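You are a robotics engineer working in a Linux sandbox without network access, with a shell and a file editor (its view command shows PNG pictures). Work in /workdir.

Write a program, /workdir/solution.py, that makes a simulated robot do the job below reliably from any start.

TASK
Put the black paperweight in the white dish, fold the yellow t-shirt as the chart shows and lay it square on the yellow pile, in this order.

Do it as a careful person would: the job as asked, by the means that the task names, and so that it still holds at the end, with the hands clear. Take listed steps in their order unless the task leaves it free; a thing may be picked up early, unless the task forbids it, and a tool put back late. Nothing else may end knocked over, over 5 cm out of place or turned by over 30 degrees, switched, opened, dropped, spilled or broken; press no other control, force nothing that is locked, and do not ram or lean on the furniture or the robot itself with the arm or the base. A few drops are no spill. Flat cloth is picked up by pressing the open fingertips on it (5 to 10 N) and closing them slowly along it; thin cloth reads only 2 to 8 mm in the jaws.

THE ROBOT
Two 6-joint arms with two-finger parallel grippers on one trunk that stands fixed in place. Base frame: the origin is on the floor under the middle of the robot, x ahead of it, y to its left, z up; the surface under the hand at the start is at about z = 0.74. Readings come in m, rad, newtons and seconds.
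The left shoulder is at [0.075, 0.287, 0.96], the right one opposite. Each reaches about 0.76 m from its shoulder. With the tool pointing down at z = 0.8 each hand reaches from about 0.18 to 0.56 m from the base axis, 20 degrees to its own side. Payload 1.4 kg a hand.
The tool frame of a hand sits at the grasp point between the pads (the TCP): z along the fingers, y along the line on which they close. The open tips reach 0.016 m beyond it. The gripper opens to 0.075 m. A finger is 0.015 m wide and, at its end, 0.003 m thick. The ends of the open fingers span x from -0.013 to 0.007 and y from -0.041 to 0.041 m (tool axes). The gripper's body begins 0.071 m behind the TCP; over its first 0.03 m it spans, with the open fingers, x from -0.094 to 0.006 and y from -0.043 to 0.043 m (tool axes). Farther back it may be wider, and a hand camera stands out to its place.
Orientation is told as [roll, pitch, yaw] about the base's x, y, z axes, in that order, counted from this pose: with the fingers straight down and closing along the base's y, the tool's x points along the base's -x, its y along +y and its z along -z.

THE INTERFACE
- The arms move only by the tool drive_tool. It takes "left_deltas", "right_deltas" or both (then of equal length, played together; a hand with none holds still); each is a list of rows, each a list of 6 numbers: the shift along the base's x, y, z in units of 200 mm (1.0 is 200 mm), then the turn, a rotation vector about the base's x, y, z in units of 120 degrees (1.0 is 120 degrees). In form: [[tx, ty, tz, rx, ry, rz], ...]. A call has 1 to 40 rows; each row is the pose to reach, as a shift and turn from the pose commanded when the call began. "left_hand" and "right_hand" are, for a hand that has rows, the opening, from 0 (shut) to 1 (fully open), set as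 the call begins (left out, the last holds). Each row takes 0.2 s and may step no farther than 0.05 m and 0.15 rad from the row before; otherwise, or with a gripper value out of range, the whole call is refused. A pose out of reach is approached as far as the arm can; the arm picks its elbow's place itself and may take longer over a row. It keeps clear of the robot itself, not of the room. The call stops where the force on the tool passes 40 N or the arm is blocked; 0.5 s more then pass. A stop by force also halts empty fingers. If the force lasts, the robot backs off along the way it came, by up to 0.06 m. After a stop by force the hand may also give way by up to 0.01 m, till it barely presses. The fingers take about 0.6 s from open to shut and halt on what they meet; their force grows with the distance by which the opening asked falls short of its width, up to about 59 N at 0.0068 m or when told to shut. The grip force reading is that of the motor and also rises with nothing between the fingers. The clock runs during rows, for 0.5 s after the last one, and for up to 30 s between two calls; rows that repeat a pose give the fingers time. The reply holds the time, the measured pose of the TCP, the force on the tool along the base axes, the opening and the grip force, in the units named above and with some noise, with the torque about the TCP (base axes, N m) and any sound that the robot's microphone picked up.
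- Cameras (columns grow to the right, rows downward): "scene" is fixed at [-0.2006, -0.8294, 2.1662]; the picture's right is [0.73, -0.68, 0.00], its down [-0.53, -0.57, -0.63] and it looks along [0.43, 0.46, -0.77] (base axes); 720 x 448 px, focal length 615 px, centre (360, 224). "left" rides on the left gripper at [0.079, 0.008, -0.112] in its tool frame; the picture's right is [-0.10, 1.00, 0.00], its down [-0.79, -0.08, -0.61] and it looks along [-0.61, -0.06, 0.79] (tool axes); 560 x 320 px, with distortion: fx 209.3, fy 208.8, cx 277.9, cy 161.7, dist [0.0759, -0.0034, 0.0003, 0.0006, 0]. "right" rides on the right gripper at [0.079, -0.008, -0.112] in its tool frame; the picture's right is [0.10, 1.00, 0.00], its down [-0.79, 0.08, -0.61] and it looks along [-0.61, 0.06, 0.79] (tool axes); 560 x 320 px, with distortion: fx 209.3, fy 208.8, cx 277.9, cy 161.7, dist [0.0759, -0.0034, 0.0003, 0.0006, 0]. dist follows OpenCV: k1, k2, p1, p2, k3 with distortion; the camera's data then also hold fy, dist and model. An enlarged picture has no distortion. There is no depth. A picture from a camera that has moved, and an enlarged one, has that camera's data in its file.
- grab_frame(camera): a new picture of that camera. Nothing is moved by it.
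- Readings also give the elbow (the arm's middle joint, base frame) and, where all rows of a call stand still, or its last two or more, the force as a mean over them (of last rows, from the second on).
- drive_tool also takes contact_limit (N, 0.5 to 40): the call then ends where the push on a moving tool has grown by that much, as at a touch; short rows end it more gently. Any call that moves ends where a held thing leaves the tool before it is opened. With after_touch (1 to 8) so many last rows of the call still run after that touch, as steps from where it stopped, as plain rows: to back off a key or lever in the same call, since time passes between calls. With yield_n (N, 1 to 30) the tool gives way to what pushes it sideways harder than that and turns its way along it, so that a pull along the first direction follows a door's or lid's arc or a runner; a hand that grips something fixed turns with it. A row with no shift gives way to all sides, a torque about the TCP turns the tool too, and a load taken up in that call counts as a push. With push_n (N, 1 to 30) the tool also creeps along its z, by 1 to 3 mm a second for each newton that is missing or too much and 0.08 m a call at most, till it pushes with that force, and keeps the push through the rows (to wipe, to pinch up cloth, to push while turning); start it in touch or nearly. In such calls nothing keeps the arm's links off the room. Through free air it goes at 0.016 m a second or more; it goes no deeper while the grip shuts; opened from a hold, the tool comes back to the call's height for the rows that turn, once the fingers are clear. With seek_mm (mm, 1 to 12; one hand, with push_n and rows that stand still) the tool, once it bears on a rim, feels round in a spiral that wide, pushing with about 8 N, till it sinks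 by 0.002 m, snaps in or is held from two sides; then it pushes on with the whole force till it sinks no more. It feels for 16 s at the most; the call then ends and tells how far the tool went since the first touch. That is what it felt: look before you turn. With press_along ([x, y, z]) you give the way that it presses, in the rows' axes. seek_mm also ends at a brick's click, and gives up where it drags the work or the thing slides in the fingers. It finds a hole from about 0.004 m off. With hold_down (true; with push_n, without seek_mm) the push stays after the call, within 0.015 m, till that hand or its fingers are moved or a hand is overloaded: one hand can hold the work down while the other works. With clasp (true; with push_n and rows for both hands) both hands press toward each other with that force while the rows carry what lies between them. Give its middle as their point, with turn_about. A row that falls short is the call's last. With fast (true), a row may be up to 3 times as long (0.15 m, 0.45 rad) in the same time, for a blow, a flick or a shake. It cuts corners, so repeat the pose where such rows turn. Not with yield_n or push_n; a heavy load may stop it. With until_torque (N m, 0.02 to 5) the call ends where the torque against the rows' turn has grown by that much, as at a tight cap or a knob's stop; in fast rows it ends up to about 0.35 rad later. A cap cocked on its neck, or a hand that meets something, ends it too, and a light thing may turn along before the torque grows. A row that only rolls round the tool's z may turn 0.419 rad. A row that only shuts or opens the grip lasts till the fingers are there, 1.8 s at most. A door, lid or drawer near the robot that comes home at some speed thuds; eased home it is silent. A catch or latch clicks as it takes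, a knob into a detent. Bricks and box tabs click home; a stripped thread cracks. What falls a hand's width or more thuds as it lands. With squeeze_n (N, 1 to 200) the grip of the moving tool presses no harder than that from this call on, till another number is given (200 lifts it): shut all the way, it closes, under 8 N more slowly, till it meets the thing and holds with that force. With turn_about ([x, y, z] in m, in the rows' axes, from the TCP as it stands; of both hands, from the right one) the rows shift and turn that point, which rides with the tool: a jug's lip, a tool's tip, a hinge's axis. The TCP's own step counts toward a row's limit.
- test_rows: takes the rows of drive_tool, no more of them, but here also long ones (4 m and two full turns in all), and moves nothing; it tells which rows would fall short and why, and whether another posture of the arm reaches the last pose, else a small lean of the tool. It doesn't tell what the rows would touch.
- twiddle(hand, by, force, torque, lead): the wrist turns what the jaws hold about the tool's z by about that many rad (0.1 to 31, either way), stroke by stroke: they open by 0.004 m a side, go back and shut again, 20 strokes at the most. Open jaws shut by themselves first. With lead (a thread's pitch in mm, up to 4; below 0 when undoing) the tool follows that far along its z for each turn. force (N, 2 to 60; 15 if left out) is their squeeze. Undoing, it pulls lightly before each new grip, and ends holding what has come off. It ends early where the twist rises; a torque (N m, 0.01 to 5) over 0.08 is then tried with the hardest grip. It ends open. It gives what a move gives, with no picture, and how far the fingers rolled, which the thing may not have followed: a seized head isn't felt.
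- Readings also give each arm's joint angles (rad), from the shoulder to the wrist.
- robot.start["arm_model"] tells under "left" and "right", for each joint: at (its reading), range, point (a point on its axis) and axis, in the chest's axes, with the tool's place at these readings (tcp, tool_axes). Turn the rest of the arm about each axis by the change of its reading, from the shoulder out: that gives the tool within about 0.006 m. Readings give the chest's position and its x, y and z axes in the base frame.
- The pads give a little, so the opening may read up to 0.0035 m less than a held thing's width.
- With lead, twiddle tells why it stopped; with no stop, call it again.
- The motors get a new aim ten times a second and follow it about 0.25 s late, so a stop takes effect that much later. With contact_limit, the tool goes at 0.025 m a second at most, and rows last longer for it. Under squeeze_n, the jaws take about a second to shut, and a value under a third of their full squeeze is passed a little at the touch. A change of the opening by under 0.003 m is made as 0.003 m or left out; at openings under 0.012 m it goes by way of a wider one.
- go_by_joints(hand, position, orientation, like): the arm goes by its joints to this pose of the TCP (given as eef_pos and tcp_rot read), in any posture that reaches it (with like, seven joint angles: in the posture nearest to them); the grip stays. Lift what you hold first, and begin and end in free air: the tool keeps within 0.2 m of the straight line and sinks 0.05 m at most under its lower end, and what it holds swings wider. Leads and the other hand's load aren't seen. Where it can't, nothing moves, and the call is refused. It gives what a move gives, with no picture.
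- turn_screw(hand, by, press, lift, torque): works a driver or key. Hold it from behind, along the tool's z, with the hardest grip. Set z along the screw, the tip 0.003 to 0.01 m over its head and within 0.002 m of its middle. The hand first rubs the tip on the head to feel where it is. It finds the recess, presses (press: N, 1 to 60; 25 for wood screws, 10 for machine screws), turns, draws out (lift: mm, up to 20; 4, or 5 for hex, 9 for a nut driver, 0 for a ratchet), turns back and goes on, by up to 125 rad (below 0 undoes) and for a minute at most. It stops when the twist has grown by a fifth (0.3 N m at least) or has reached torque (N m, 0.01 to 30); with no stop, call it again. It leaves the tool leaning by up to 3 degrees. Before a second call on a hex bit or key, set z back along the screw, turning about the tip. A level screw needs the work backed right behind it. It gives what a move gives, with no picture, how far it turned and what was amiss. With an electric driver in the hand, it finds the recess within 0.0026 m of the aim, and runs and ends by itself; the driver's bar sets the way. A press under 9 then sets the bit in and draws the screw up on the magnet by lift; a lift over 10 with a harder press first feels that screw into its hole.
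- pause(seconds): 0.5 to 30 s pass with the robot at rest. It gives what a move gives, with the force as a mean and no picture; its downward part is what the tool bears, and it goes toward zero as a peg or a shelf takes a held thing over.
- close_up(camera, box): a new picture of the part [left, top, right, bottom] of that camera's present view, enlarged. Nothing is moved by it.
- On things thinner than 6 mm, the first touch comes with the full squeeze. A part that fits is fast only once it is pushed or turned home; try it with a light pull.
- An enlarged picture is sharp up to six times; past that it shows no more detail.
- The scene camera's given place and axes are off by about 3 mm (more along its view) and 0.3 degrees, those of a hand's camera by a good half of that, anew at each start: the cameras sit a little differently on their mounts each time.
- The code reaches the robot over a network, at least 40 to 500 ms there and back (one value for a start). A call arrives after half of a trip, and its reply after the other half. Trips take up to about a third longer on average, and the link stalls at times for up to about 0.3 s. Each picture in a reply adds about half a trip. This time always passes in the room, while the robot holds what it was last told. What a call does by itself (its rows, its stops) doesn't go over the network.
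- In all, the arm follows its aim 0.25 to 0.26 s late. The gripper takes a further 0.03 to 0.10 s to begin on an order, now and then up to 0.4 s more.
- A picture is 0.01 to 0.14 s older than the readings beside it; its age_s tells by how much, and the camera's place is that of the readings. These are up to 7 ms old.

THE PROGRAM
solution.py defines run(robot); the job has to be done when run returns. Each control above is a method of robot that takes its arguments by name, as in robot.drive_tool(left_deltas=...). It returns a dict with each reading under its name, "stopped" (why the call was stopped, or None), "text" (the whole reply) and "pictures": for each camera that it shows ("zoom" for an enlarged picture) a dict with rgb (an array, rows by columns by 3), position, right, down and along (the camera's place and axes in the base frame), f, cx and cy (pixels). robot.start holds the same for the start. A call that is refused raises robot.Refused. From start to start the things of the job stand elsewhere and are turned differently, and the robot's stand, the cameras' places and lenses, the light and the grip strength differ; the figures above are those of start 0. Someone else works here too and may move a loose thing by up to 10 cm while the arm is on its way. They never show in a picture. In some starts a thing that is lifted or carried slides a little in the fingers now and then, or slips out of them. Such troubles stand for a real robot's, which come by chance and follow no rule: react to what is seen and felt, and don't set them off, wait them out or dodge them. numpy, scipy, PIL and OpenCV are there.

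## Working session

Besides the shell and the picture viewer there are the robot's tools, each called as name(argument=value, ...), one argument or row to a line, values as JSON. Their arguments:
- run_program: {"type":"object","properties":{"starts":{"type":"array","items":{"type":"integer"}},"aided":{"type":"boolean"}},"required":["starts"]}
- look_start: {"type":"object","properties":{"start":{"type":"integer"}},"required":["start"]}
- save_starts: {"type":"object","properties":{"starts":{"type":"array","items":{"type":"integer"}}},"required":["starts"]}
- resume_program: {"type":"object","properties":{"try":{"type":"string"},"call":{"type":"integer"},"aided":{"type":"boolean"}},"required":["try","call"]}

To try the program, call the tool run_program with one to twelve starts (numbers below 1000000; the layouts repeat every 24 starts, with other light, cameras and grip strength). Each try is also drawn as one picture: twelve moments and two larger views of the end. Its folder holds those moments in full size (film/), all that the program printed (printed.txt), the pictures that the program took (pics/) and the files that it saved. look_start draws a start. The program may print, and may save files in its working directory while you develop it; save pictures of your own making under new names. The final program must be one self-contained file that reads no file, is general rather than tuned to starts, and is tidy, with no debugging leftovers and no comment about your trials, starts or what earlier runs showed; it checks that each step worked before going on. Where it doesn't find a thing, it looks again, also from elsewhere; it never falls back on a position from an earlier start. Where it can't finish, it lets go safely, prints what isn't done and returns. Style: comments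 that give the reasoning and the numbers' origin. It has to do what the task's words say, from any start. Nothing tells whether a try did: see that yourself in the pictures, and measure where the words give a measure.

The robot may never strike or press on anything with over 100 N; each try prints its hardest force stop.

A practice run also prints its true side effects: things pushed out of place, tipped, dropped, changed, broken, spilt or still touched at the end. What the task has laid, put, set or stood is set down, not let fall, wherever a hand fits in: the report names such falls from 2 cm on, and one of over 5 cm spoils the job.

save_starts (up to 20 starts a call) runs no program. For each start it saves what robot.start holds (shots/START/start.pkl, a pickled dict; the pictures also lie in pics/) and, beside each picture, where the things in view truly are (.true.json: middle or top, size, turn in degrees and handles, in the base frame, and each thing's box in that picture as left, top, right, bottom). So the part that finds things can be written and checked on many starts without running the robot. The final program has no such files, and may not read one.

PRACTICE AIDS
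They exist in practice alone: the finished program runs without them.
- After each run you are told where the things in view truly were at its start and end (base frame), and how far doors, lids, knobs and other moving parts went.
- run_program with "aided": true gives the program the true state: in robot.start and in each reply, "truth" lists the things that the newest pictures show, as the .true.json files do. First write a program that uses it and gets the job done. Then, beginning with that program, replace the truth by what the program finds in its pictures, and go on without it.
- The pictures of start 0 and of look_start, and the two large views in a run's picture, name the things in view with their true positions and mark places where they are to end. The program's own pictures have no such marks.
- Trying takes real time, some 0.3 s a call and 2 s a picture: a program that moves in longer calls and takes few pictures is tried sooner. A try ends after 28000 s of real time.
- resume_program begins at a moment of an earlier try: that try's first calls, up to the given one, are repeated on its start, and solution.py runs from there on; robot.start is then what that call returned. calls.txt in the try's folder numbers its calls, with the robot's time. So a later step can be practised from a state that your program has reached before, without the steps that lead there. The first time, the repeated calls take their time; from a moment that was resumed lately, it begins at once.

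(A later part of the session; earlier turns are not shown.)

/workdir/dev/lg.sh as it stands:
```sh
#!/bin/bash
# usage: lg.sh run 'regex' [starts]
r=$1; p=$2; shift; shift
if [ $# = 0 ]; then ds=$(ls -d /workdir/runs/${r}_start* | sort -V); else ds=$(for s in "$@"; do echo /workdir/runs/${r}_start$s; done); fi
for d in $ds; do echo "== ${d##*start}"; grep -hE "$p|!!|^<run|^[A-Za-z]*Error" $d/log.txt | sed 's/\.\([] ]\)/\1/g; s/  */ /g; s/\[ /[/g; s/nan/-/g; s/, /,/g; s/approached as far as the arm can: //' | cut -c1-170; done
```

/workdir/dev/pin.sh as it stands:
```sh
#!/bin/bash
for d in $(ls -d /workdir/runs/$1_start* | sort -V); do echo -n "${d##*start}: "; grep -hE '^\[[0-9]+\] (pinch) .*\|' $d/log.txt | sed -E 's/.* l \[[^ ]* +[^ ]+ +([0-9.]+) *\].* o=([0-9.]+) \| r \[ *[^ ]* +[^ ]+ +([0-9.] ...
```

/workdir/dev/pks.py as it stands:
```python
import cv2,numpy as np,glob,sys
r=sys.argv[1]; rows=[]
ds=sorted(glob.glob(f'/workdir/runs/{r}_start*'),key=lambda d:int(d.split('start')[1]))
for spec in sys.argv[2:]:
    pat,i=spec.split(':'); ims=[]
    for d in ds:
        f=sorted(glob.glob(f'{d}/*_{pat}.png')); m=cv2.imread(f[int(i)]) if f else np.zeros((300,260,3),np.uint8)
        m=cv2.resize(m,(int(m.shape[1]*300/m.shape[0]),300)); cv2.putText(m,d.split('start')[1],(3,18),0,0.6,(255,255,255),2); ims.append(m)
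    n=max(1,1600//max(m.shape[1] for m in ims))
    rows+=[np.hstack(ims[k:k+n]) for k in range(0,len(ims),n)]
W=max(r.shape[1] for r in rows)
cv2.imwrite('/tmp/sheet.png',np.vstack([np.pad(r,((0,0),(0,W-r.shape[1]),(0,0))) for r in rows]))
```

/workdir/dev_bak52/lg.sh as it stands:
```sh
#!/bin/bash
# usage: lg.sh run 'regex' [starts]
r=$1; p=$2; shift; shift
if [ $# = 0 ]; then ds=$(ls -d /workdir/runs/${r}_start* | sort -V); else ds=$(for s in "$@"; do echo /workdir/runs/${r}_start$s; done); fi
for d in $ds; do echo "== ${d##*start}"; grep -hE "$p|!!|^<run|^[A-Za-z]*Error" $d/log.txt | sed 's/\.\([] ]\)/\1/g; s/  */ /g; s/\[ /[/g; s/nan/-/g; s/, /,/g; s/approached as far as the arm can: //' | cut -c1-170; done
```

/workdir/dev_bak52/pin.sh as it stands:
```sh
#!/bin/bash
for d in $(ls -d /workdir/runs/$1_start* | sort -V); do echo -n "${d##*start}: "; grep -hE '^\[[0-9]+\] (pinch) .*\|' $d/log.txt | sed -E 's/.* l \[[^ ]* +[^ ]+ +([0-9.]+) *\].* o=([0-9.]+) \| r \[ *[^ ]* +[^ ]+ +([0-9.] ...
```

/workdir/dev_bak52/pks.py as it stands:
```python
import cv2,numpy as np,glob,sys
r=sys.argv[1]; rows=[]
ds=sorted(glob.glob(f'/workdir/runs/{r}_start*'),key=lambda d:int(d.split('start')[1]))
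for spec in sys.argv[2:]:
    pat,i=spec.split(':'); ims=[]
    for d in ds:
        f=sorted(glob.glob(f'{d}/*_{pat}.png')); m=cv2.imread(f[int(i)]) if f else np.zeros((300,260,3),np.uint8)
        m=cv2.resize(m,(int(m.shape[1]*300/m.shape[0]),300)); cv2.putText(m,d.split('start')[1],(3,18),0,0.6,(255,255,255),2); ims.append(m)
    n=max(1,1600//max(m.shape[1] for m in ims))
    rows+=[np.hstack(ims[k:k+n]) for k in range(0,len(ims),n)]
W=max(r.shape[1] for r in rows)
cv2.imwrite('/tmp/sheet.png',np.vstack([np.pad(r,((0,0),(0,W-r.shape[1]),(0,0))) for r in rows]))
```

run_program(
  starts=[48,49,50,51,52,53,54,55,56,57,58,59],
  aided=true,
)

```text
start 48: the program ran to its end; ended at 271 s after 139 calls; force stops 0; side effects: none; picture: runs/053_start48/film.png
truly, at the start (base frame, m): black paperweight middle [0.394, -0.251, 0.794], turned -94.0 degrees; tee dish top [0.63, -0.291, 0.744], turned -110.0 degrees; yellow t-shirt middle [0.498, 0.137, 0.742], its own corners (two of the hem, then the upper outer ends) [[0.277, -0.042, 0.742], [0.257, 0.29, 0.742], [0.598, 0.396, 0.743], [0.627, -0.108, 0.743]], the middle of its top edge [0.701, 0.149, 0.742], 100% lying open; folded yellow t-shirt middle [0.411, -0.255, 0.771], turned -92.0 degrees; folded yellow t-shirt middle [0.41, -0.254, 0.75], turned -95.0 degrees; white dish middle [0.63, -0.291, 0.748], turned -110.0 degrees
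truly, at the end (base frame, m): black paperweight middle [0.628, -0.293, 0.756], turned -100.0 degrees; tee dish top [0.63, -0.291, 0.744], turned -110.0 degrees; yellow t-shirt middle [0.395, -0.254, 0.795], its own corners (two of the hem, then the upper outer ends) [[0.481, -0.186, 0.786], [0.478, -0.338, 0.788], [0.444, -0.241, 0.787], [0.438, -0.289, 0.799]], the middle of its top edge [0.512, -0.272, 0.783], 29% lying open; folded yellow t-shirt middle [0.411, -0.255, 0.771], turned -92.0 degrees; folded yellow t-shirt middle [0.41, -0.254, 0.75], turned -95.0 degrees; white dish middle [0.63, -0.291, 0.748], turned -110.0 degrees; tote lid middle [0.545, -0.725, 0.886], turned 180.0 degrees
The paperweight is in the dish, and the shirt lies folded on the pile.

start 49: the program ran to its end; ended at 322 s after 145 calls; force stops 0; side effects: none; picture: runs/053_start49/film.png
truly, at the start (base frame, m): black paperweight middle [0.3, -0.251, 0.794], turned -91.0 degrees; tee dish top [0.535, -0.192, 0.744], turned -72.0 degrees; yellow t-shirt middle [0.426, 0.14, 0.742], its own corners (two of the hem, then the upper outer ends) [[0.195, -0.027, 0.742], [0.195, 0.306, 0.742], [0.541, 0.392, 0.743], [0.541, -0.113, 0.743]], the middle of its top edge [0.629, 0.14, 0.742], 100% lying open; folded yellow t-shirt middle [0.318, -0.255, 0.771], turned -90.0 degrees; folded yellow t-shirt middle [0.316, -0.252, 0.75], turned -92.0 degrees; white dish middle [0.535, -0.192, 0.748], turned -72.0 degrees; folding chart middle [0.723, -0.218, 0.873], turned -89.0 degrees
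truly, at the end (base frame, m): yellow t-shirt middle [0.301, -0.255, 0.796], its own corners (two of the hem, then the upper outer ends) [[0.384, -0.204, 0.789], [0.371, -0.3, 0.792], [0.341, -0.199, 0.794], [0.35, -0.288, 0.807]], the middle of its top edge [0.417, -0.274, 0.783], 28% lying open; folded yellow t-shirt middle [0.318, -0.255, 0.771], turned -90.0 degrees; folded yellow t-shirt middle [0.316, -0.252, 0.75], turned -92.0 degrees; cup divider middle [0.299, 0.58, 0.778], turned -90.0 degrees; cup divider middle [0.259, 0.58, 0.778], turned -90.0 degrees; divider block middle [0.3, 0.58, 0.75], turned -90.0 degrees; white dish middle [0.535, -0.192, 0.748], turned -72.0 degrees; split cup middle [0.3, 0.695, 0.764], turned -98.0 degrees; tote lid middle [0.445, -0.725, 0.886], turned 180.0 degrees
The paperweight is in the dish, and the shirt lies folded on the pile.

start 50: the program ran to its end; ended at 280 s after 152 calls; force stops 0; side effects: none; picture: runs/053_start50/film.png
truly, at the start (base frame, m): black paperweight middle [0.297, -0.272, 0.794], turned -87.0 degrees; tee dish top [0.536, -0.189, 0.744], turned -103.0 degrees; yellow t-shirt middle [0.41, 0.156, 0.742], its own corners (two of the hem, then the upper outer ends) [[0.175, -0.005, 0.742], [0.183, 0.328, 0.742], [0.531, 0.405, 0.743], [0.519, -0.099, 0.743]], the middle of its top edge [0.613, 0.151, 0.742], 100% lying open; folded yellow t-shirt middle [0.315, -0.274, 0.771], turned -86.0 degrees; folded yellow t-shirt middle [0.315, -0.268, 0.75], turned -89.0 degrees; white dish middle [0.536, -0.189, 0.748], turned -103.0 degrees
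truly, at the end (base frame, m): black paperweight middle [0.528, -0.188, 0.756], turned -80.0 degrees; tee dish top [0.536, -0.189, 0.744], turned -103.0 degrees; yellow t-shirt middle [0.304, -0.279, 0.795], its own corners (two of the hem, then the upper outer ends) [[0.379, -0.222, 0.786], [0.377, -0.335, 0.791], [0.342, -0.22, 0.798], [0.352, -0.284, 0.791]], the middle of its top edge [0.419, -0.288, 0.783], 28% lying open; folded yellow t-shirt middle [0.315, -0.274, 0.771], turned -86.0 degrees; folded yellow t-shirt middle [0.315, -0.268, 0.75], turned -89.0 degrees; white dish middle [0.536, -0.189, 0.748], turned -103.0 degrees; blank panel middle [0.46, 0.64, 0.818], turned -90.0 degrees; tote lid middle [0.445, -0.725, 0.886], turned -180.0 degrees; folding chart middle [0.718, -0.233, 0.873], turned -87.0 degrees
The paperweight is in the dish, and the shirt lies folded on the pile.

start 51: the program ran to its end; ended at 286 s after 145 calls; force stops 0; side effects: none; picture: runs/053_start51/film.png
truly, at the start (base frame, m): black paperweight middle [0.343, -0.277, 0.794], turned -95.0 degrees; tee dish top [0.623, -0.18, 0.744], turned -86.0 degrees; yellow t-shirt middle [0.441, 0.171, 0.742], its own corners (two of the hem, then the upper outer ends) [[0.206, 0.01, 0.742], [0.214, 0.342, 0.742], [0.562, 0.42, 0.743], [0.55, -0.084, 0.743]], the middle of its top edge [0.644, 0.166, 0.742], 100% lying open; folded yellow t-shirt middle [0.36, -0.282, 0.771], turned -94.0 degrees; folded yellow t-shirt middle [0.359, -0.282, 0.75], turned -96.0 degrees; white dish middle [0.623, -0.18, 0.748], turned -86.0 degrees
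truly, at the end (base frame, m): black paperweight middle [0.618, -0.181, 0.756], turned -88.0 degrees; tee dish top [0.623, -0.18, 0.744], turned -86.0 degrees; yellow t-shirt middle [0.34, -0.281, 0.796], its own corners (two of the hem, then the upper outer ends) [[0.421, -0.247, 0.783], [0.41, -0.352, 0.786], [0.39, -0.218, 0.8], [0.375, -0.315, 0.801]], the middle of its top edge [0.459, -0.297, 0.783], 27% lying open; folded yellow t-shirt middle [0.36, -0.282, 0.771], turned -94.0 degrees; folded yellow t-shirt middle [0.359, -0.282, 0.75], turned -96.0 degrees; cup divider middle [0.309, 0.58, 0.778], turned -90.0 degrees; cup divider middle [0.349, 0.58, 0.778], turned -90.0 degrees; divider block middle [0.35, 0.58, 0.75], turned -90.0 degrees; split cup middle [0.35, 0.695, 0.764], turned -98.0 degrees; white dish middle [0.623, -0.18, 0.748], turned -86.0 degrees; tote lid middle [0.495, -0.725, 0.886], turned 180.0 degrees
The paperweight is in the dish, and the shirt lies folded on the pile.

start 52: the program ran to its end; ended at 279 s after 139 calls; force stops 0; side effects: none; picture: runs/053_start52/film.png
truly, at the start (base frame, m): black paperweight middle [0.335, -0.295, 0.794], turned -90.0 degrees; tee dish top [0.564, -0.333, 0.744], turned -71.0 degrees; yellow t-shirt middle [0.447, 0.089, 0.742], its own corners (two of the hem, then the upper outer ends) [[0.217, -0.08, 0.742], [0.214, 0.253, 0.742], [0.56, 0.342, 0.743], [0.564, -0.163, 0.743]], the middle of its top edge [0.65, 0.091, 0.742], 100% lying open; folded yellow t-shirt middle [0.353, -0.298, 0.771], turned -89.0 degrees; folded yellow t-shirt middle [0.352, -0.295, 0.75], turned -91.0 degrees; white dish middle [0.564, -0.333, 0.748], turned -71.0 degrees
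truly, at the end (base frame, m): black paperweight middle [0.556, -0.334, 0.756], turned -94.0 degrees; tee dish top [0.564, -0.333, 0.744], turned -71.0 degrees; yellow t-shirt middle [0.344, -0.296, 0.796], its own corners (two of the hem, then the upper outer ends) [[0.403, -0.241, 0.786], [0.422, -0.328, 0.785], [0.39, -0.236, 0.801], [0.397, -0.343, 0.804]], the middle of its top edge [0.463, -0.303, 0.783], 28% lying open; folded yellow t-shirt middle [0.353, -0.298, 0.771], turned -89.0 degrees; folded yellow t-shirt middle [0.352, -0.295, 0.75], turned -91.0 degrees; white dish middle [0.564, -0.333, 0.748], turned -71.0 degrees
The paperweight is in the dish, and the shirt lies folded on the pile.

start 53: the program ran to its end; ended at 311 s after 153 calls; force stops 0; side effects: none; picture: runs/053_start53/film.png
truly, at the start (base frame, m): black paperweight middle [0.389, -0.257, 0.794], turned -89.0 degrees; tee dish top [0.652, -0.187, 0.744], turned -100.0 degrees; yellow t-shirt middle [0.512, 0.146, 0.742], its own corners (two of the hem, then the upper outer ends) [[0.28, -0.02, 0.742], [0.281, 0.313, 0.742], [0.628, 0.398, 0.743], [0.626, -0.107, 0.743]], the middle of its top edge [0.715, 0.145, 0.742], 100% lying open; folded yellow t-shirt middle [0.407, -0.259, 0.771], turned -88.0 degrees; folded yellow t-shirt middle [0.405, -0.255, 0.75], turned -90.0 degrees; white dish middle [0.652, -0.187, 0.748], turned -100.0 degrees
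truly, at the end (base frame, m): black paperweight middle [0.644, -0.191, 0.756], turned -87.0 degrees; tee dish top [0.652, -0.187, 0.744], turned -100.0 degrees; yellow t-shirt middle [0.392, -0.265, 0.796], its own corners (two of the hem, then the upper outer ends) [[0.469, -0.185, 0.784], [0.464, -0.318, 0.8], [0.447, -0.226, 0.79], [0.432, -0.265, 0.792]], the middle of its top edge [0.51, -0.273, 0.783], 28% lying open; folded yellow t-shirt middle [0.406, -0.259, 0.771], turned -88.0 degrees; folded yellow t-shirt middle [0.405, -0.255, 0.75], turned -90.0 degrees; cup divider middle [0.359, 0.58, 0.778], turned -90.0 degrees; cup divider middle [0.399, 0.58, 0.778], turned -90.0 degrees; cup divider middle [0.439, 0.58, 0.778], turned -90.0 degrees; divider block middle [0.4, 0.58, 0.75], turned -90.0 degrees; split cup middle [0.4, 0.695, 0.764], turned -98.0 degrees; blank panel middle [0.56, 0.64, 0.818], turned -90.0 degrees; panel rest middle [0.56, 0.64, 0.757], turned -90.0 degrees; white dish middle [0.652, -0.187, 0.748], turned -100.0 degrees; tote lid middle [0.545, -0.725, 0.886], turned 180.0 degrees
The paperweight is in the dish, and the shirt lies folded on the pile.

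start 54: the program ran to its end; ended at 285 s after 149 calls; force stops 0; side effects: none; picture: runs/053_start54/film.png
truly, at the start (base frame, m): black paperweight middle [0.339, -0.265, 0.794], turned -93.0 degrees; tee dish top [0.595, -0.228, 0.744], turned -75.0 degrees; yellow t-shirt middle [0.451, 0.155, 0.742], its own corners (two of the hem, then the upper outer ends) [[0.226, -0.019, 0.742], [0.214, 0.313, 0.742], [0.557, 0.411, 0.743], [0.575, -0.093, 0.743]], the middle of its top edge [0.654, 0.162, 0.742], 100% lying open; folded yellow t-shirt middle [0.357, -0.269, 0.771], turned -92.0 degrees; folded yellow t-shirt middle [0.355, -0.268, 0.75], turned -94.0 degrees; white dish middle [0.595, -0.228, 0.748], turned -75.0 degrees
truly, at the end (base frame, m): black paperweight middle [0.59, -0.228, 0.756], turned -92.0 degrees; tee dish top [0.595, -0.228, 0.744], turned -75.0 degrees; yellow t-shirt middle [0.341, -0.273, 0.795], its own corners (two of the hem, then the upper outer ends) [[0.429, -0.226, 0.789], [0.426, -0.326, 0.783], [0.394, -0.223, 0.792], [0.386, -0.32, 0.807]], the middle of its top edge [0.458, -0.286, 0.783], 28% lying open; folded yellow t-shirt middle [0.357, -0.269, 0.771], turned -91.0 degrees; folded yellow t-shirt middle [0.355, -0.268, 0.75], turned -94.0 degrees; divider block middle [0.35, 0.58, 0.75], turned -90.0 degrees; blank panel middle [0.51, 0.64, 0.818], turned -90.0 degrees; white dish middle [0.595, -0.228, 0.748], turned -75.0 degrees; panel rest middle [0.51, 0.64, 0.757], turned -90.0 degrees; tote lid middle [0.495, -0.725, 0.886], turned -180.0 degrees
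The paperweight is in the dish, and the shirt lies folded on the pile.

start 55: the program ran to its end; ended at 293 s after 137 calls; force stops 0; side effects: none; picture: runs/053_start55/film.png
truly, at the start (base frame, m): black paperweight middle [0.301, -0.292, 0.794], turned -91.0 degrees; tee dish top [0.532, -0.391, 0.744], turned -77.0 degrees; yellow t-shirt middle [0.406, 0.029, 0.742], its own corners (two of the hem, then the upper outer ends) [[0.179, -0.143, 0.742], [0.17, 0.189, 0.742], [0.514, 0.284, 0.743], [0.527, -0.22, 0.743]], the middle of its top edge [0.609, 0.034, 0.742], 100% lying open; folded yellow t-shirt middle [0.319, -0.296, 0.771], turned -90.0 degrees; folded yellow t-shirt middle [0.317, -0.293, 0.75], turned -93.0 degrees; white dish middle [0.532, -0.391, 0.748], turned -77.0 degrees
truly, at the end (base frame, m): black paperweight middle [0.526, -0.391, 0.756], turned -107.0 degrees; tee dish top [0.532, -0.391, 0.744], turned -77.0 degrees; yellow t-shirt middle [0.308, -0.297, 0.795], its own corners (two of the hem, then the upper outer ends) [[0.381, -0.242, 0.788], [0.394, -0.355, 0.783], [0.361, -0.249, 0.797], [0.354, -0.336, 0.799]], the middle of its top edge [0.423, -0.314, 0.783], 28% lying open; folded yellow t-shirt middle [0.319, -0.296, 0.771], turned -90.0 degrees; folded yellow t-shirt middle [0.317, -0.293, 0.75], turned -93.0 degrees; cup divider middle [0.299, 0.48, 0.778], turned -90.0 degrees; cup divider middle [0.339, 0.48, 0.778], turned -90.0 degrees; divider block middle [0.3, 0.48, 0.75], turned -90.0 degrees; blank panel middle [0.46, 0.54, 0.818], turned -90.0 degrees; panel rest middle [0.46, 0.54, 0.757], turned -90.0 degrees; white dish middle [0.532, -0.391, 0.748], turned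 -77.0 degrees
The paperweight is in the dish, and the shirt lies folded on the pile.

start 56: the program ran to its end; ended at 271 s after 139 calls; force stops 0; side effects: none; picture: runs/053_start56/film.png
truly, at the start (base frame, m): black paperweight middle [0.397, -0.286, 0.794], turned -86.0 degrees; tee dish top [0.638, -0.271, 0.744], turned -68.0 degrees; yellow t-shirt middle [0.498, 0.121, 0.742], its own corners (two of the hem, then the upper outer ends) [[0.262, -0.039, 0.742], [0.271, 0.294, 0.742], [0.62, 0.37, 0.743], [0.606, -0.135, 0.743]], the middle of its top edge [0.701, 0.115, 0.742], 100% lying open; folded yellow t-shirt middle [0.415, -0.287, 0.771], turned -84.0 degrees; folded yellow t-shirt middle [0.416, -0.281, 0.75], turned -87.0 degrees; white dish middle [0.638, -0.271, 0.748], turned -68.0 degrees
truly, at the end (base frame, m): black paperweight middle [0.632, -0.275, 0.756], turned -85.0 degrees; tee dish top [0.638, -0.271, 0.744], turned -68.0 degrees; yellow t-shirt middle [0.399, -0.291, 0.796], its own corners (two of the hem, then the upper outer ends) [[0.472, -0.229, 0.784], [0.489, -0.34, 0.783], [0.433, -0.232, 0.804], [0.431, -0.283, 0.801]], the middle of its top edge [0.518, -0.297, 0.783], 28% lying open; folded yellow t-shirt middle [0.415, -0.287, 0.771], turned -84.0 degrees; folded yellow t-shirt middle [0.416, -0.281, 0.75], turned -87.0 degrees; divider block middle [0.4, 0.58, 0.75], turned -90.0 degrees; split cup middle [0.4, 0.695, 0.764], turned -98.0 degrees; blank panel middle [0.56, 0.64, 0.818], turned -90.0 degrees; white dish middle [0.638, -0.271, 0.748], turned -68.0 degrees; panel rest middle [0.56, 0.64, 0.757], turned -90.0 degrees
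The paperweight is in the dish, and the shirt lies folded on the pile.

start 57: the program ran to its end; ended at 325 s after 141 calls; force stops 0; side effects: none; picture: runs/053_start57/film.png
truly, at the start (base frame, m): black paperweight middle [0.338, -0.316, 0.794], turned -94.0 degrees; tee dish top [0.555, -0.308, 0.744], turned -91.0 degrees; yellow t-shirt middle [0.476, 0.14, 0.742], its own corners (two of the hem, then the upper outer ends) [[0.245, -0.027, 0.742], [0.245, 0.306, 0.742], [0.591, 0.392, 0.743], [0.591, -0.113, 0.743]], the middle of its top edge [0.679, 0.14, 0.742], 100% lying open; folded yellow t-shirt middle [0.355, -0.321, 0.771], turned -93.0 degrees; folded yellow t-shirt middle [0.354, -0.32, 0.75], turned -95.0 degrees; white dish middle [0.555, -0.308, 0.748], turned -91.0 degrees; folding chart middle [0.773, -0.216, 0.873], turned -95.0 degrees
truly, at the end (base frame, m): black paperweight middle [0.546, -0.311, 0.756], turned -92.0 degrees; tee dish top [0.555, -0.308, 0.744], turned -91.0 degrees; yellow t-shirt middle [0.349, -0.321, 0.796], its own corners (two of the hem, then the upper outer ends) [[0.437, -0.273, 0.785], [0.413, -0.374, 0.784], [0.395, -0.256, 0.796], [0.407, -0.377, 0.812]], the middle of its top edge [0.46, -0.335, 0.783], 26% lying open; folded yellow t-shirt middle [0.355, -0.321, 0.771], turned -93.0 degrees; folded yellow t-shirt middle [0.354, -0.32, 0.75], turned -95.0 degrees; white dish middle [0.555, -0.308, 0.748], turned -91.0 degrees; tote lid middle [0.495, -0.725, 0.886], turned 180.0 degrees
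The paperweight is in the dish, and the shirt lies folded on the pile.

start 58: the program ran to its end; ended at 346 s after 139 calls; force stops 0; side effects: none; picture: runs/053_start58/film.png
truly, at the start (base frame, m): black paperweight middle [0.354, -0.293, 0.794], turned -90.0 degrees; tee dish top [0.611, -0.333, 0.744], turned -77.0 degrees; yellow t-shirt middle [0.445, 0.088, 0.742], its own corners (two of the hem, then the upper outer ends) [[0.221, -0.088, 0.742], [0.207, 0.245, 0.742], [0.549, 0.345, 0.743], [0.57, -0.159, 0.743]], the middle of its top edge [0.648, 0.097, 0.742], 100% lying open; folded yellow t-shirt middle [0.372, -0.295, 0.771], turned -88.0 degrees; folded yellow t-shirt middle [0.37, -0.292, 0.75], turned -91.0 degrees; white dish middle [0.611, -0.333, 0.748], turned -77.0 degrees
truly, at the end (base frame, m): black paperweight middle [0.608, -0.332, 0.756], turned -95.0 degrees; tee dish top [0.611, -0.333, 0.744], turned -77.0 degrees; yellow t-shirt middle [0.369, -0.298, 0.796], its own corners (two of the hem, then the upper outer ends) [[0.451, -0.244, 0.784], [0.443, -0.355, 0.789], [0.418, -0.246, 0.8], [0.423, -0.288, 0.799]], the middle of its top edge [0.48, -0.309, 0.783], 26% lying open; folded yellow t-shirt middle [0.372, -0.295, 0.771], turned -88.0 degrees; folded yellow t-shirt middle [0.37, -0.292, 0.75], turned -91.0 degrees; white dish middle [0.611, -0.333, 0.748], turned -77.0 degrees
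The paperweight is in the dish, and the shirt lies folded on the pile.

start 59: the program ran to its end; ended at 330 s after 149 calls; force stops 0; side effects: none; picture: runs/053_start59/film.png
truly, at the start (base frame, m): black paperweight middle [0.298, -0.295, 0.794], turned -91.0 degrees; tee dish top [0.537, -0.248, 0.744], turned -86.0 degrees; yellow t-shirt middle [0.426, 0.14, 0.742], its own corners (two of the hem, then the upper outer ends) [[0.195, -0.027, 0.742], [0.195, 0.306, 0.742], [0.541, 0.392, 0.743], [0.541, -0.113, 0.743]], the middle of its top edge [0.629, 0.14, 0.742], 100% lying open; folded yellow t-shirt middle [0.316, -0.298, 0.771], turned -90.0 degrees; folded yellow t-shirt middle [0.314, -0.296, 0.75], turned -92.0 degrees; white dish middle [0.537, -0.248, 0.748], turned -86.0 degrees
truly, at the end (base frame, m): black paperweight middle [0.53, -0.25, 0.756], turned -86.0 degrees; tee dish top [0.537, -0.248, 0.744], turned -86.0 degrees; yellow t-shirt middle [0.307, -0.296, 0.793], its own corners (two of the hem, then the upper outer ends) [[0.395, -0.206, 0.79], [0.392, -0.36, 0.787], [0.336, -0.225, 0.797], [0.347, -0.336, 0.799]], the middle of its top edge [0.425, -0.301, 0.783], 29% lying open; folded yellow t-shirt middle [0.316, -0.298, 0.771], turned -90.0 degrees; folded yellow t-shirt middle [0.314, -0.296, 0.75], turned -92.0 degrees; cup divider middle [0.299, 0.58, 0.778], turned -90.0 degrees; cup divider middle [0.259, 0.58, 0.778], turned -90.0 degrees; cup divider middle [0.339, 0.58, 0.778], turned -90.0 degrees; divider block middle [0.3, 0.58, 0.75], turned -90.0 degrees; white dish middle [0.537, -0.248, 0.748], turned -86.0 degrees; blank panel middle [0.46, 0.64, 0.818], turned -90.0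 degrees; panel rest middle [0.46, 0.64, 0.757], turned -90.0 degrees; split cup middle [0.3, 0.695, 0.764], turned -98.0 degrees; tote lid middle [0.445, -0.725, 0.886], turned 180.0 degrees
The paperweight is in the dish, and the shirt lies folded on the pile.
```

```bash
cd /workdir; dev/pin.sh 053; python3 /tmp/pre.py 053; dev/lg.sh 053 'over ' | grep -v '!!' | paste - -; python3 dev/pks.py 053 pk:-1 pile:-1
```

```text
48: z 45 46 o 3.4 4.3 ; z 52 49 o 6.2 6.6 ;  [[-108,-83],[93,-94],[100,79],[-108,87]] neck [102 -13] own [[68,71],[70,-81] top 35 
49: z 45 49 o 4.8 4.8 ; z 5 48 o 6.1 6.6 ;  [[-112,-80],[97,-90],[98,81],[-110,82]] neck [ 99 -19] own [[66,51],[53,-45] top 38 
50: z 48 53 o 4.8 5.0 ; z 53 5 o 6.9 6.9 ;  [[-110,-85],[94,-102],[106,80],[-103,85]] neck [103 -21] own [[67,47],[58,-65] top 32 
   !![79] right hand out of reach, approached as far as the arm can: row 17 (row 17: the arm would meet the other arm; short by 0.012 m and 0.052 rad)
51: z 46 47 o 4.8 4.4 ; z 53 48 o 6.6 6.8 ;  [[-112,-81],[93,-90],[98,82],[-105,87]] neck [100 -8] own [[58,39],[55,-66] top 37 
52: z 46 48 o 5.0 4.0 ; z 54 49 o 6.6 6.6 ;  [[-103,-79],[99,-97],[104,94],[-108,78]] neck [110 -7] own [[51,56],[68,-31] top 33 
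53: z 51 49 o 4.3 4.9 ; z 54 5 o 8.1 6.2 ;  [[-106,-86],[100,-99],[95,73],[-102,86]] neck [103 -18] own [[66,72],[56,-61] top 36 
54: z 46 48 o 4.1 4.5 ; z 53 49 o 6.3 6.0 ;  [[-115,-82],[96,-96],[100,76],[-106,89]] neck [101 -15] own [[71,44],[70,-56] top 34 
55: z 46 48 o 4.6 6.0 ; z 52 5 o 6.8 9.4 ;  [[-109,-75],[88,-107],[105,74],[-104,84]] neck [104 -18] own [[62,54],[75,-59] top 33 
56: z 46 48 o 5.0 5.0 ; z 5 5 o 6.6 6.9 ;  [[-109,-81],[97,-100],[99,70],[-108,88]] neck [101 -21] own [[63,52],[68,-60] top 36 
57: z 49 49 o 3.8 4.6 ; z 48 49 o 6.4 6.7 ;  [[-105,-76],[99,-88],[103,93],[-98,80]] neck [106 -8] own [[79,52],[61,-50] top 39 
58: z 49 48 o 4.7 3.7 ; z 55 48 o 6.7 6.3 ;  [[-105,-72],[98,-97],[115,73],[-89,86]] neck [107 -18] own [[81,48],[69,-62] top 35 
59: z 47 49 o 3.6 4.9 ; z 54 49 o 5.6 6.6 ;  [[-99,-87],[107,-83],[68,118],[-108,82]] neck [109 -3] own [[79,92],[76,-62] top 31 
053 48 neck [-196    2] hem [[-188, 67], [-183, -65]] K [-195  -76    6  -85    7   92 -193   85] pin [-32  62] [-29 -57] 6.2 6.6 -> neck -1 202 hem 7.5
053 49 neck [-197   -5] hem [[-181, 61], [-177, -67]] K [-193  -86   10  -87    4   87 -191   86] pin [-32  66] [-30 -58] 6.1 6.6 -> neck -10 200 hem 3.0
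053 50 neck [-198   -9] hem [[-184, 51], [-181, -77]] K [-191  -88   14  -87    1   90 -190   91] pin [-28  61] [-27 -59] 6.9 6.9 -> neck 0 206 hem 1.5
053 51 neck [-200    6] hem [[-184, 64], [-173, -53]] K [-197  -75   11  -84    5   92 -194   87] pin [-32  61] [-28 -57] 6.6 6.8 -> neck 1 203 hem -2.0
053 52 neck [-201    1] hem [[-193, 45], [-177, -61]] K [-190  -84   12  -79    1   88 -195   91] pin [-29  59] [-27 -59] 6.6 6.6 -> neck 7 207 hem 16.0
053 53 neck [-199    1] hem [[-188, 65], [-181, -53]] K [-200  -81    6  -91    8   85 -192   85] pin [-26  64] [-26 -60] 8.1 6.2 -> neck -1 202 hem 15.5
053 54 neck [-199    2] hem [[-186, 65], [-177, -52]] K [-198  -78    7  -88    9   87 -188   91] pin [-28  62] [-28 -59] 6.3 6.0 -> neck -2 205 hem 5.5
053 55 neck [-197   -2] hem [[-187, 61], [-179, -59]] K [-191  -90    6  -88    7   78 -190   90] pin [-30  62] [-31 -58] 6.8 9.4 -> neck 0 204 hem 10.0
053 56 neck [-199   -6] hem [[-185, 61], [-171, -69]] K [-194  -84    4  -87    8   88 -191   84] pin [-28  62] [-27 -58] 6.6 6.9 -> neck 2 203 hem 14.5
053 57 neck [-202   -2] hem [[-190, 51], [-174, -73]] K [-198  -83    7  -84   -1   82 -199   79] pin [-34  65] [-30 -58] 6.4 6.7 -> neck 2 205 hem -2.0
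053 58 neck [-200  -10] hem [[-181, 51], [-180, -71]] K [-196  -91   10  -88    3   79 -194   80] pin [-28  62] [-31 -58] 6.7 6.3 -> neck -16 205 hem -11.0
053 59 neck [-200   -7] hem [[-186, 60], [-177, -65]] K [-201  -79    4  -92    5   84 -192   83] pin [-25  59] [-27 -60] 5.6 6.6 -> neck -6 209 hem 9.5
== 48	[49] over t=84 w=242 l [0.582 0.148 0.759] e=[-1 0 1] 1d F=[-6 2 1] o=2.9
[72] over t=129 w=603 l [0.598 0.102 0.766] e=[-1 2 3] 1d F=[1 0 1] o=3.4	 over [3 1 4 8 -8] [-4 1 6 8 5] [0 3 1 -4 -5 2]
== 49	[49] over t=97 w=241 l [0.518 0.158 0.754] e=[-3 -2 -2] 1d F=[4 -1 0] o=3.2
[74] over t=150 w=627 l [0.516 0.106 0.76 ] e=[-1 1 0] 1d F=[0 0 1] o=3.5	 over [0 -1 0 2 -10] [-2 1 3 6 4] [-0 - 3 -7 -4 1]
== 50	[51] over t=82 w=212 l [0.5 0.172 0.751] e=[-5 0 -5] 2d F=[5 -1 -1] o=2.2
[78] over t=129 w=584 l [0.498 0.126 0.762] e=[-1 0 2] 1d F=[-6 2 0] o=3.4	 over [-4 -4 -6 -6 -8] [1 4 10 13 13] [-1 -1 - -6 -2 2]
== 51	[49] over t=86 w=230 l [0.531 0.182 0.759] e=[-2 -1 3] 1d F=[0 0 2] o=3.2
[72] over t=130 w=576 l [0.527 0.121 0.762] e=[-1 -1 2] 1d F=[-6 2 0] o=3.6	 over [4 0 -1 -1 -6] [-9 -7 -3 0 2] [5 7 2 -5 -7 0]
== 52	[49] over t=87 w=233 r [0.548 0.108 0.772] e=[2 -2 11] 1d F=[0 0 2] o=3.6
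[68] over t=128 w=512 l [0.543 0.053 0.762] e=[-3 2 0] 1d F=[-2 0 0] o=3.4	 over [1 6 5 7 6] [-10 -7 -3 1 2] [-2 -1 -3 6 3 12]
== 53	[49] over t=92 w=259 l [0.583 0.143 0.758] e=[2 -4 -1] 1d F=[4 -1 0] o=3.0
[76] over t=144 w=646 l [0.616 0.117 0.777] e=[6 0 13] 3d F=[0 0 2] o=3.0	 over [-5 -3 0 5 -8] [1 5 7 11 11] [-1 2 -3 -3 -4 -4]
== 54	[49] over t=83 w=229 l [0.548 0.178 0.758] e=[1 1 2] 1d F=[0 0 1] o=3.2
[74] over t=129 w=615 l [0.545 0.12 0.762] e=[-3 3 1] 1d F=[5 0 0] o=3.4	 over [-3 -7 -4 -6 -7] [-1 3 6 9 10] [6 7 3 -4 -5 -2]
== 55	[49] over t=93 w=258 r [0.504 0.05 0.76 ] e=[-2 -4 1] 1d F=[-5 -4 0] o=3.1
[68] over t=135 w=545 l [0.507 -0.002 0.767] e=[0 1 5] 1d F=[-2 1 1] o=3.6	 over [0 -1 -3 -1 -8] [-5 1 8 13 17] [0 -0 -3 -4 -0 4]
== 56	[49] over t=85 w=225 l [0.588 0.132 0.76 ] e=[-1 0 2] 1d F=[-6 2 0] o=3.0
[72] over t=130 w=595 l [0.585 0.082 0.762] e=[-5 4 -1] 2d F=[1 -2 0] o=3.3	 over [-1 -2 2 3 -19] [-2 0 5 10 9] [2 4 4 -4 -4 -1]
== 57	[49] over t=104 w=272 l [0.575 0.158 0.756] e=[-3 -3 -2] 1d F=[5 -2 0] o=2.9
[72] over t=156 w=643 l [0.575 0.099 0.763] e=[0 1 1] 0d F=[-3 0 0] o=3.7	 over [-7 -6 -5 -1 1] [-8 -8 -4 2 4] [-2 -2 -6 -1 -2 7]
== 58	[49] over t=114 w=302 r [0.545 0.111 0.758] e=[-1 -8 -3] 2d F=[4 3 0] o=3.4
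[72] over t=171 w=691 l [0.55 0.082 0.761] e=[-7 6 -2] 2d F=[-6 3 2] o=3.5	 over [-3 -3 -8 -8 -13] [-7 -6 0 7 11] [-3 -2 -7 -1 3 6]
== 59	[49] over t=98 w=252 l [0.523 0.162 0.763] e=[4 1 7] 1d F=[3 -1 0] o=2.3
[76] over t=154 w=660 l [0.515 0.112 0.773] e=[1 1 13] 1d F=[0 0 0] o=2.7	 over [-6 1 6 14 -1] [6 3 2 3 0] [0 1 -0 10 4 9]
```

View /tmp/sheet.png

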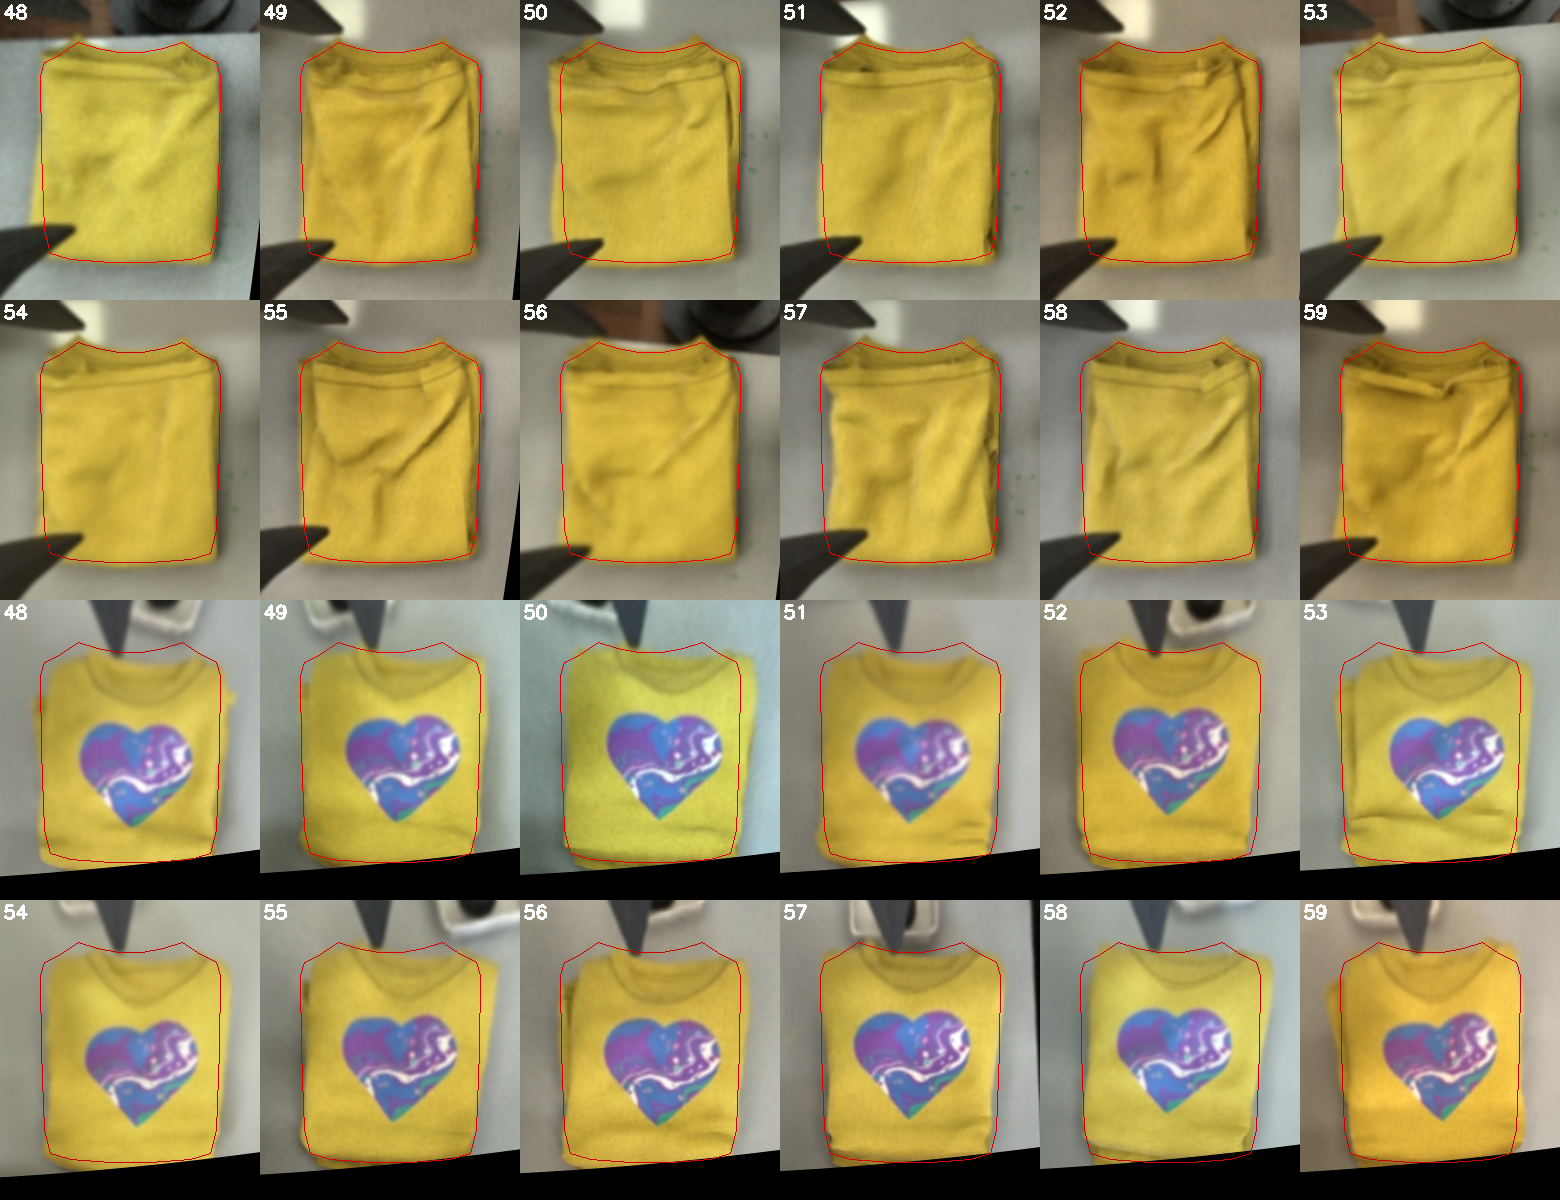

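```bash
cd /workdir; python3 dev/pks.py 053 laid:0; for d in $(ls -d runs/053_start* | sort -V); do echo -n "${d##*start}: "; grep -h OWN $d/log.txt | sed 's/OWN *//; s/, /,/g' | tr '\n' '|'; grep -h '^ *roll' $d/log.txt | tail -2 | tr '\n' ' '; echo; done
```

```text
48: 257 [[-39,68,86],[-55,-53,82],[-3,-1,55]] v 96 -82|246 [[-2,64,66],[-21,-57,61],[23,3,49]] v 100 -76|72 [[146,76,46],[149,-75,48],[180,-9,43]] v 95 -90|    roll [8.0, -8.0]     roll [-18.0, 17.1] 
49: 257 [[-28,63,86],[-41,-57,83],[18,-10,57]] v 91 -86|253 [[-16,55,76],[-30,-54,75],[28,-10,53]] v 92 -83|72 [[145,47,50],[128,-49,54],[174,-27,43]] v 84 -97|    roll [8.0, -8.0]     roll [-18.0, 17.1] 
50: 257 [[-42,56,89],[-53,-53,79],[-3,0,51]] v 86 -84|252 [[-14,53,74],[-28,-50,67],[25,-3,47]] v 91 -79|71 [[148,49,47],[134,-62,53],[180,-21,43]] v 88 -100|    roll [8.0, -8.0]     roll [-18.0, 17.1] 
51: 256 [[-49,53,89],[-46,-57,98],[-8,1,53]] v 91 -82|250 [[-11,68,78],[-13,-58,80],[28,13,50]] v 95 -74|68 [[142,41,44],[137,-63,46],[182,-7,43]] v 94 -87|    roll [8.0, -8.0]     roll [-18.0, 17.1] 
52: 257 [[-35,61,85],[-37,-29,74],[6,7,50]] v 96 -77|251 [[-17,57,68],[-30,-30,66],[24,8,48]] v 98 -82|72 [[134,60,46],[146,-27,47],[192,-10,43]] v 91 -91|    roll [8.0, -8.0]     roll [-18.0, 17.1] 
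53: 257 [[-47,66,91],[-21,-35,78],[6,-1,55]] v 89 -93|253 [[-8,80,94],[-7,-26,70],[18,21,63]] v 101 -87|73 [[147,69,44],[136,-63,60],[184,-22,43]] v 86 -102|    roll [8.0, -8.0]     roll [-16.0, 17.1] 
54: 258 [[-47,62,87],[-38,-51,83],[1,-2,53]] v 88 -88|251 [[-18,61,73],[-16,-54,70],[22,-1,49]] v 86 -80|72 [[154,46,49],[152,-54,44],[183,-18,43]] v 92 -98|    roll [8.0, -8.0]     roll [-18.0, 17.1] 
55: 256 [[-42,65,84],[-47,-45,76],[-3,0,52]] v 90 -88|251 [[-9,68,77],[-25,-41,63],[26,9,52]] v 101 -82|70 [[144,50,48],[157,-63,44],[184,-21,43]] v 90 -111|    roll [8.0, -8.0]     roll [-18.0, 17.1] 
56: 257 [[-50,67,93],[-42,-38,80],[3,2,54]] v 93 -84|250 [[-18,68,79],[-16,-45,66],[18,9,53]] v 96 -76|70 [[144,55,43],[148,-56,44],[184,-25,43]] v 94 -102|    roll [8.0, -8.0]     roll [-18.0, 17.1] 
57: 258 [[-21,45,76],[-38,-49,83],[24,2,53]] v 78 -82|248 [[2,54,65],[-25,-49,69],[36,7,52]] v 85 -78|69 [[161,51,45],[141,-51,46],[185,-10,43]] v 91 -89|    roll [8.0, -8.0]     roll [-18.0, 17.1] 
58: 259 [[-47,42,89],[-51,-64,90],[0,-16,54]] v 76 -90|249 [[-11,36,66],[-10,-72,71],[33,-19,47]] v 79 -98|73 [[154,44,44],[142,-67,51],[178,-21,43]] v 81 -101|    roll [8.0, -8.0]     roll [-18.0, 17.1] 
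59: 259 [[-27,75,76],[-43,-56,80],[11,-6,50]] v 93 -90|252 [[2,77,66],[-19,-52,66],[27,1,46]] v 100 -77|72 [[161,88,51],[156,-64,48],[189,-8,43]] v 84 -87|    roll [8.0, -8.0]     roll [-18.0, 17.1] 
```

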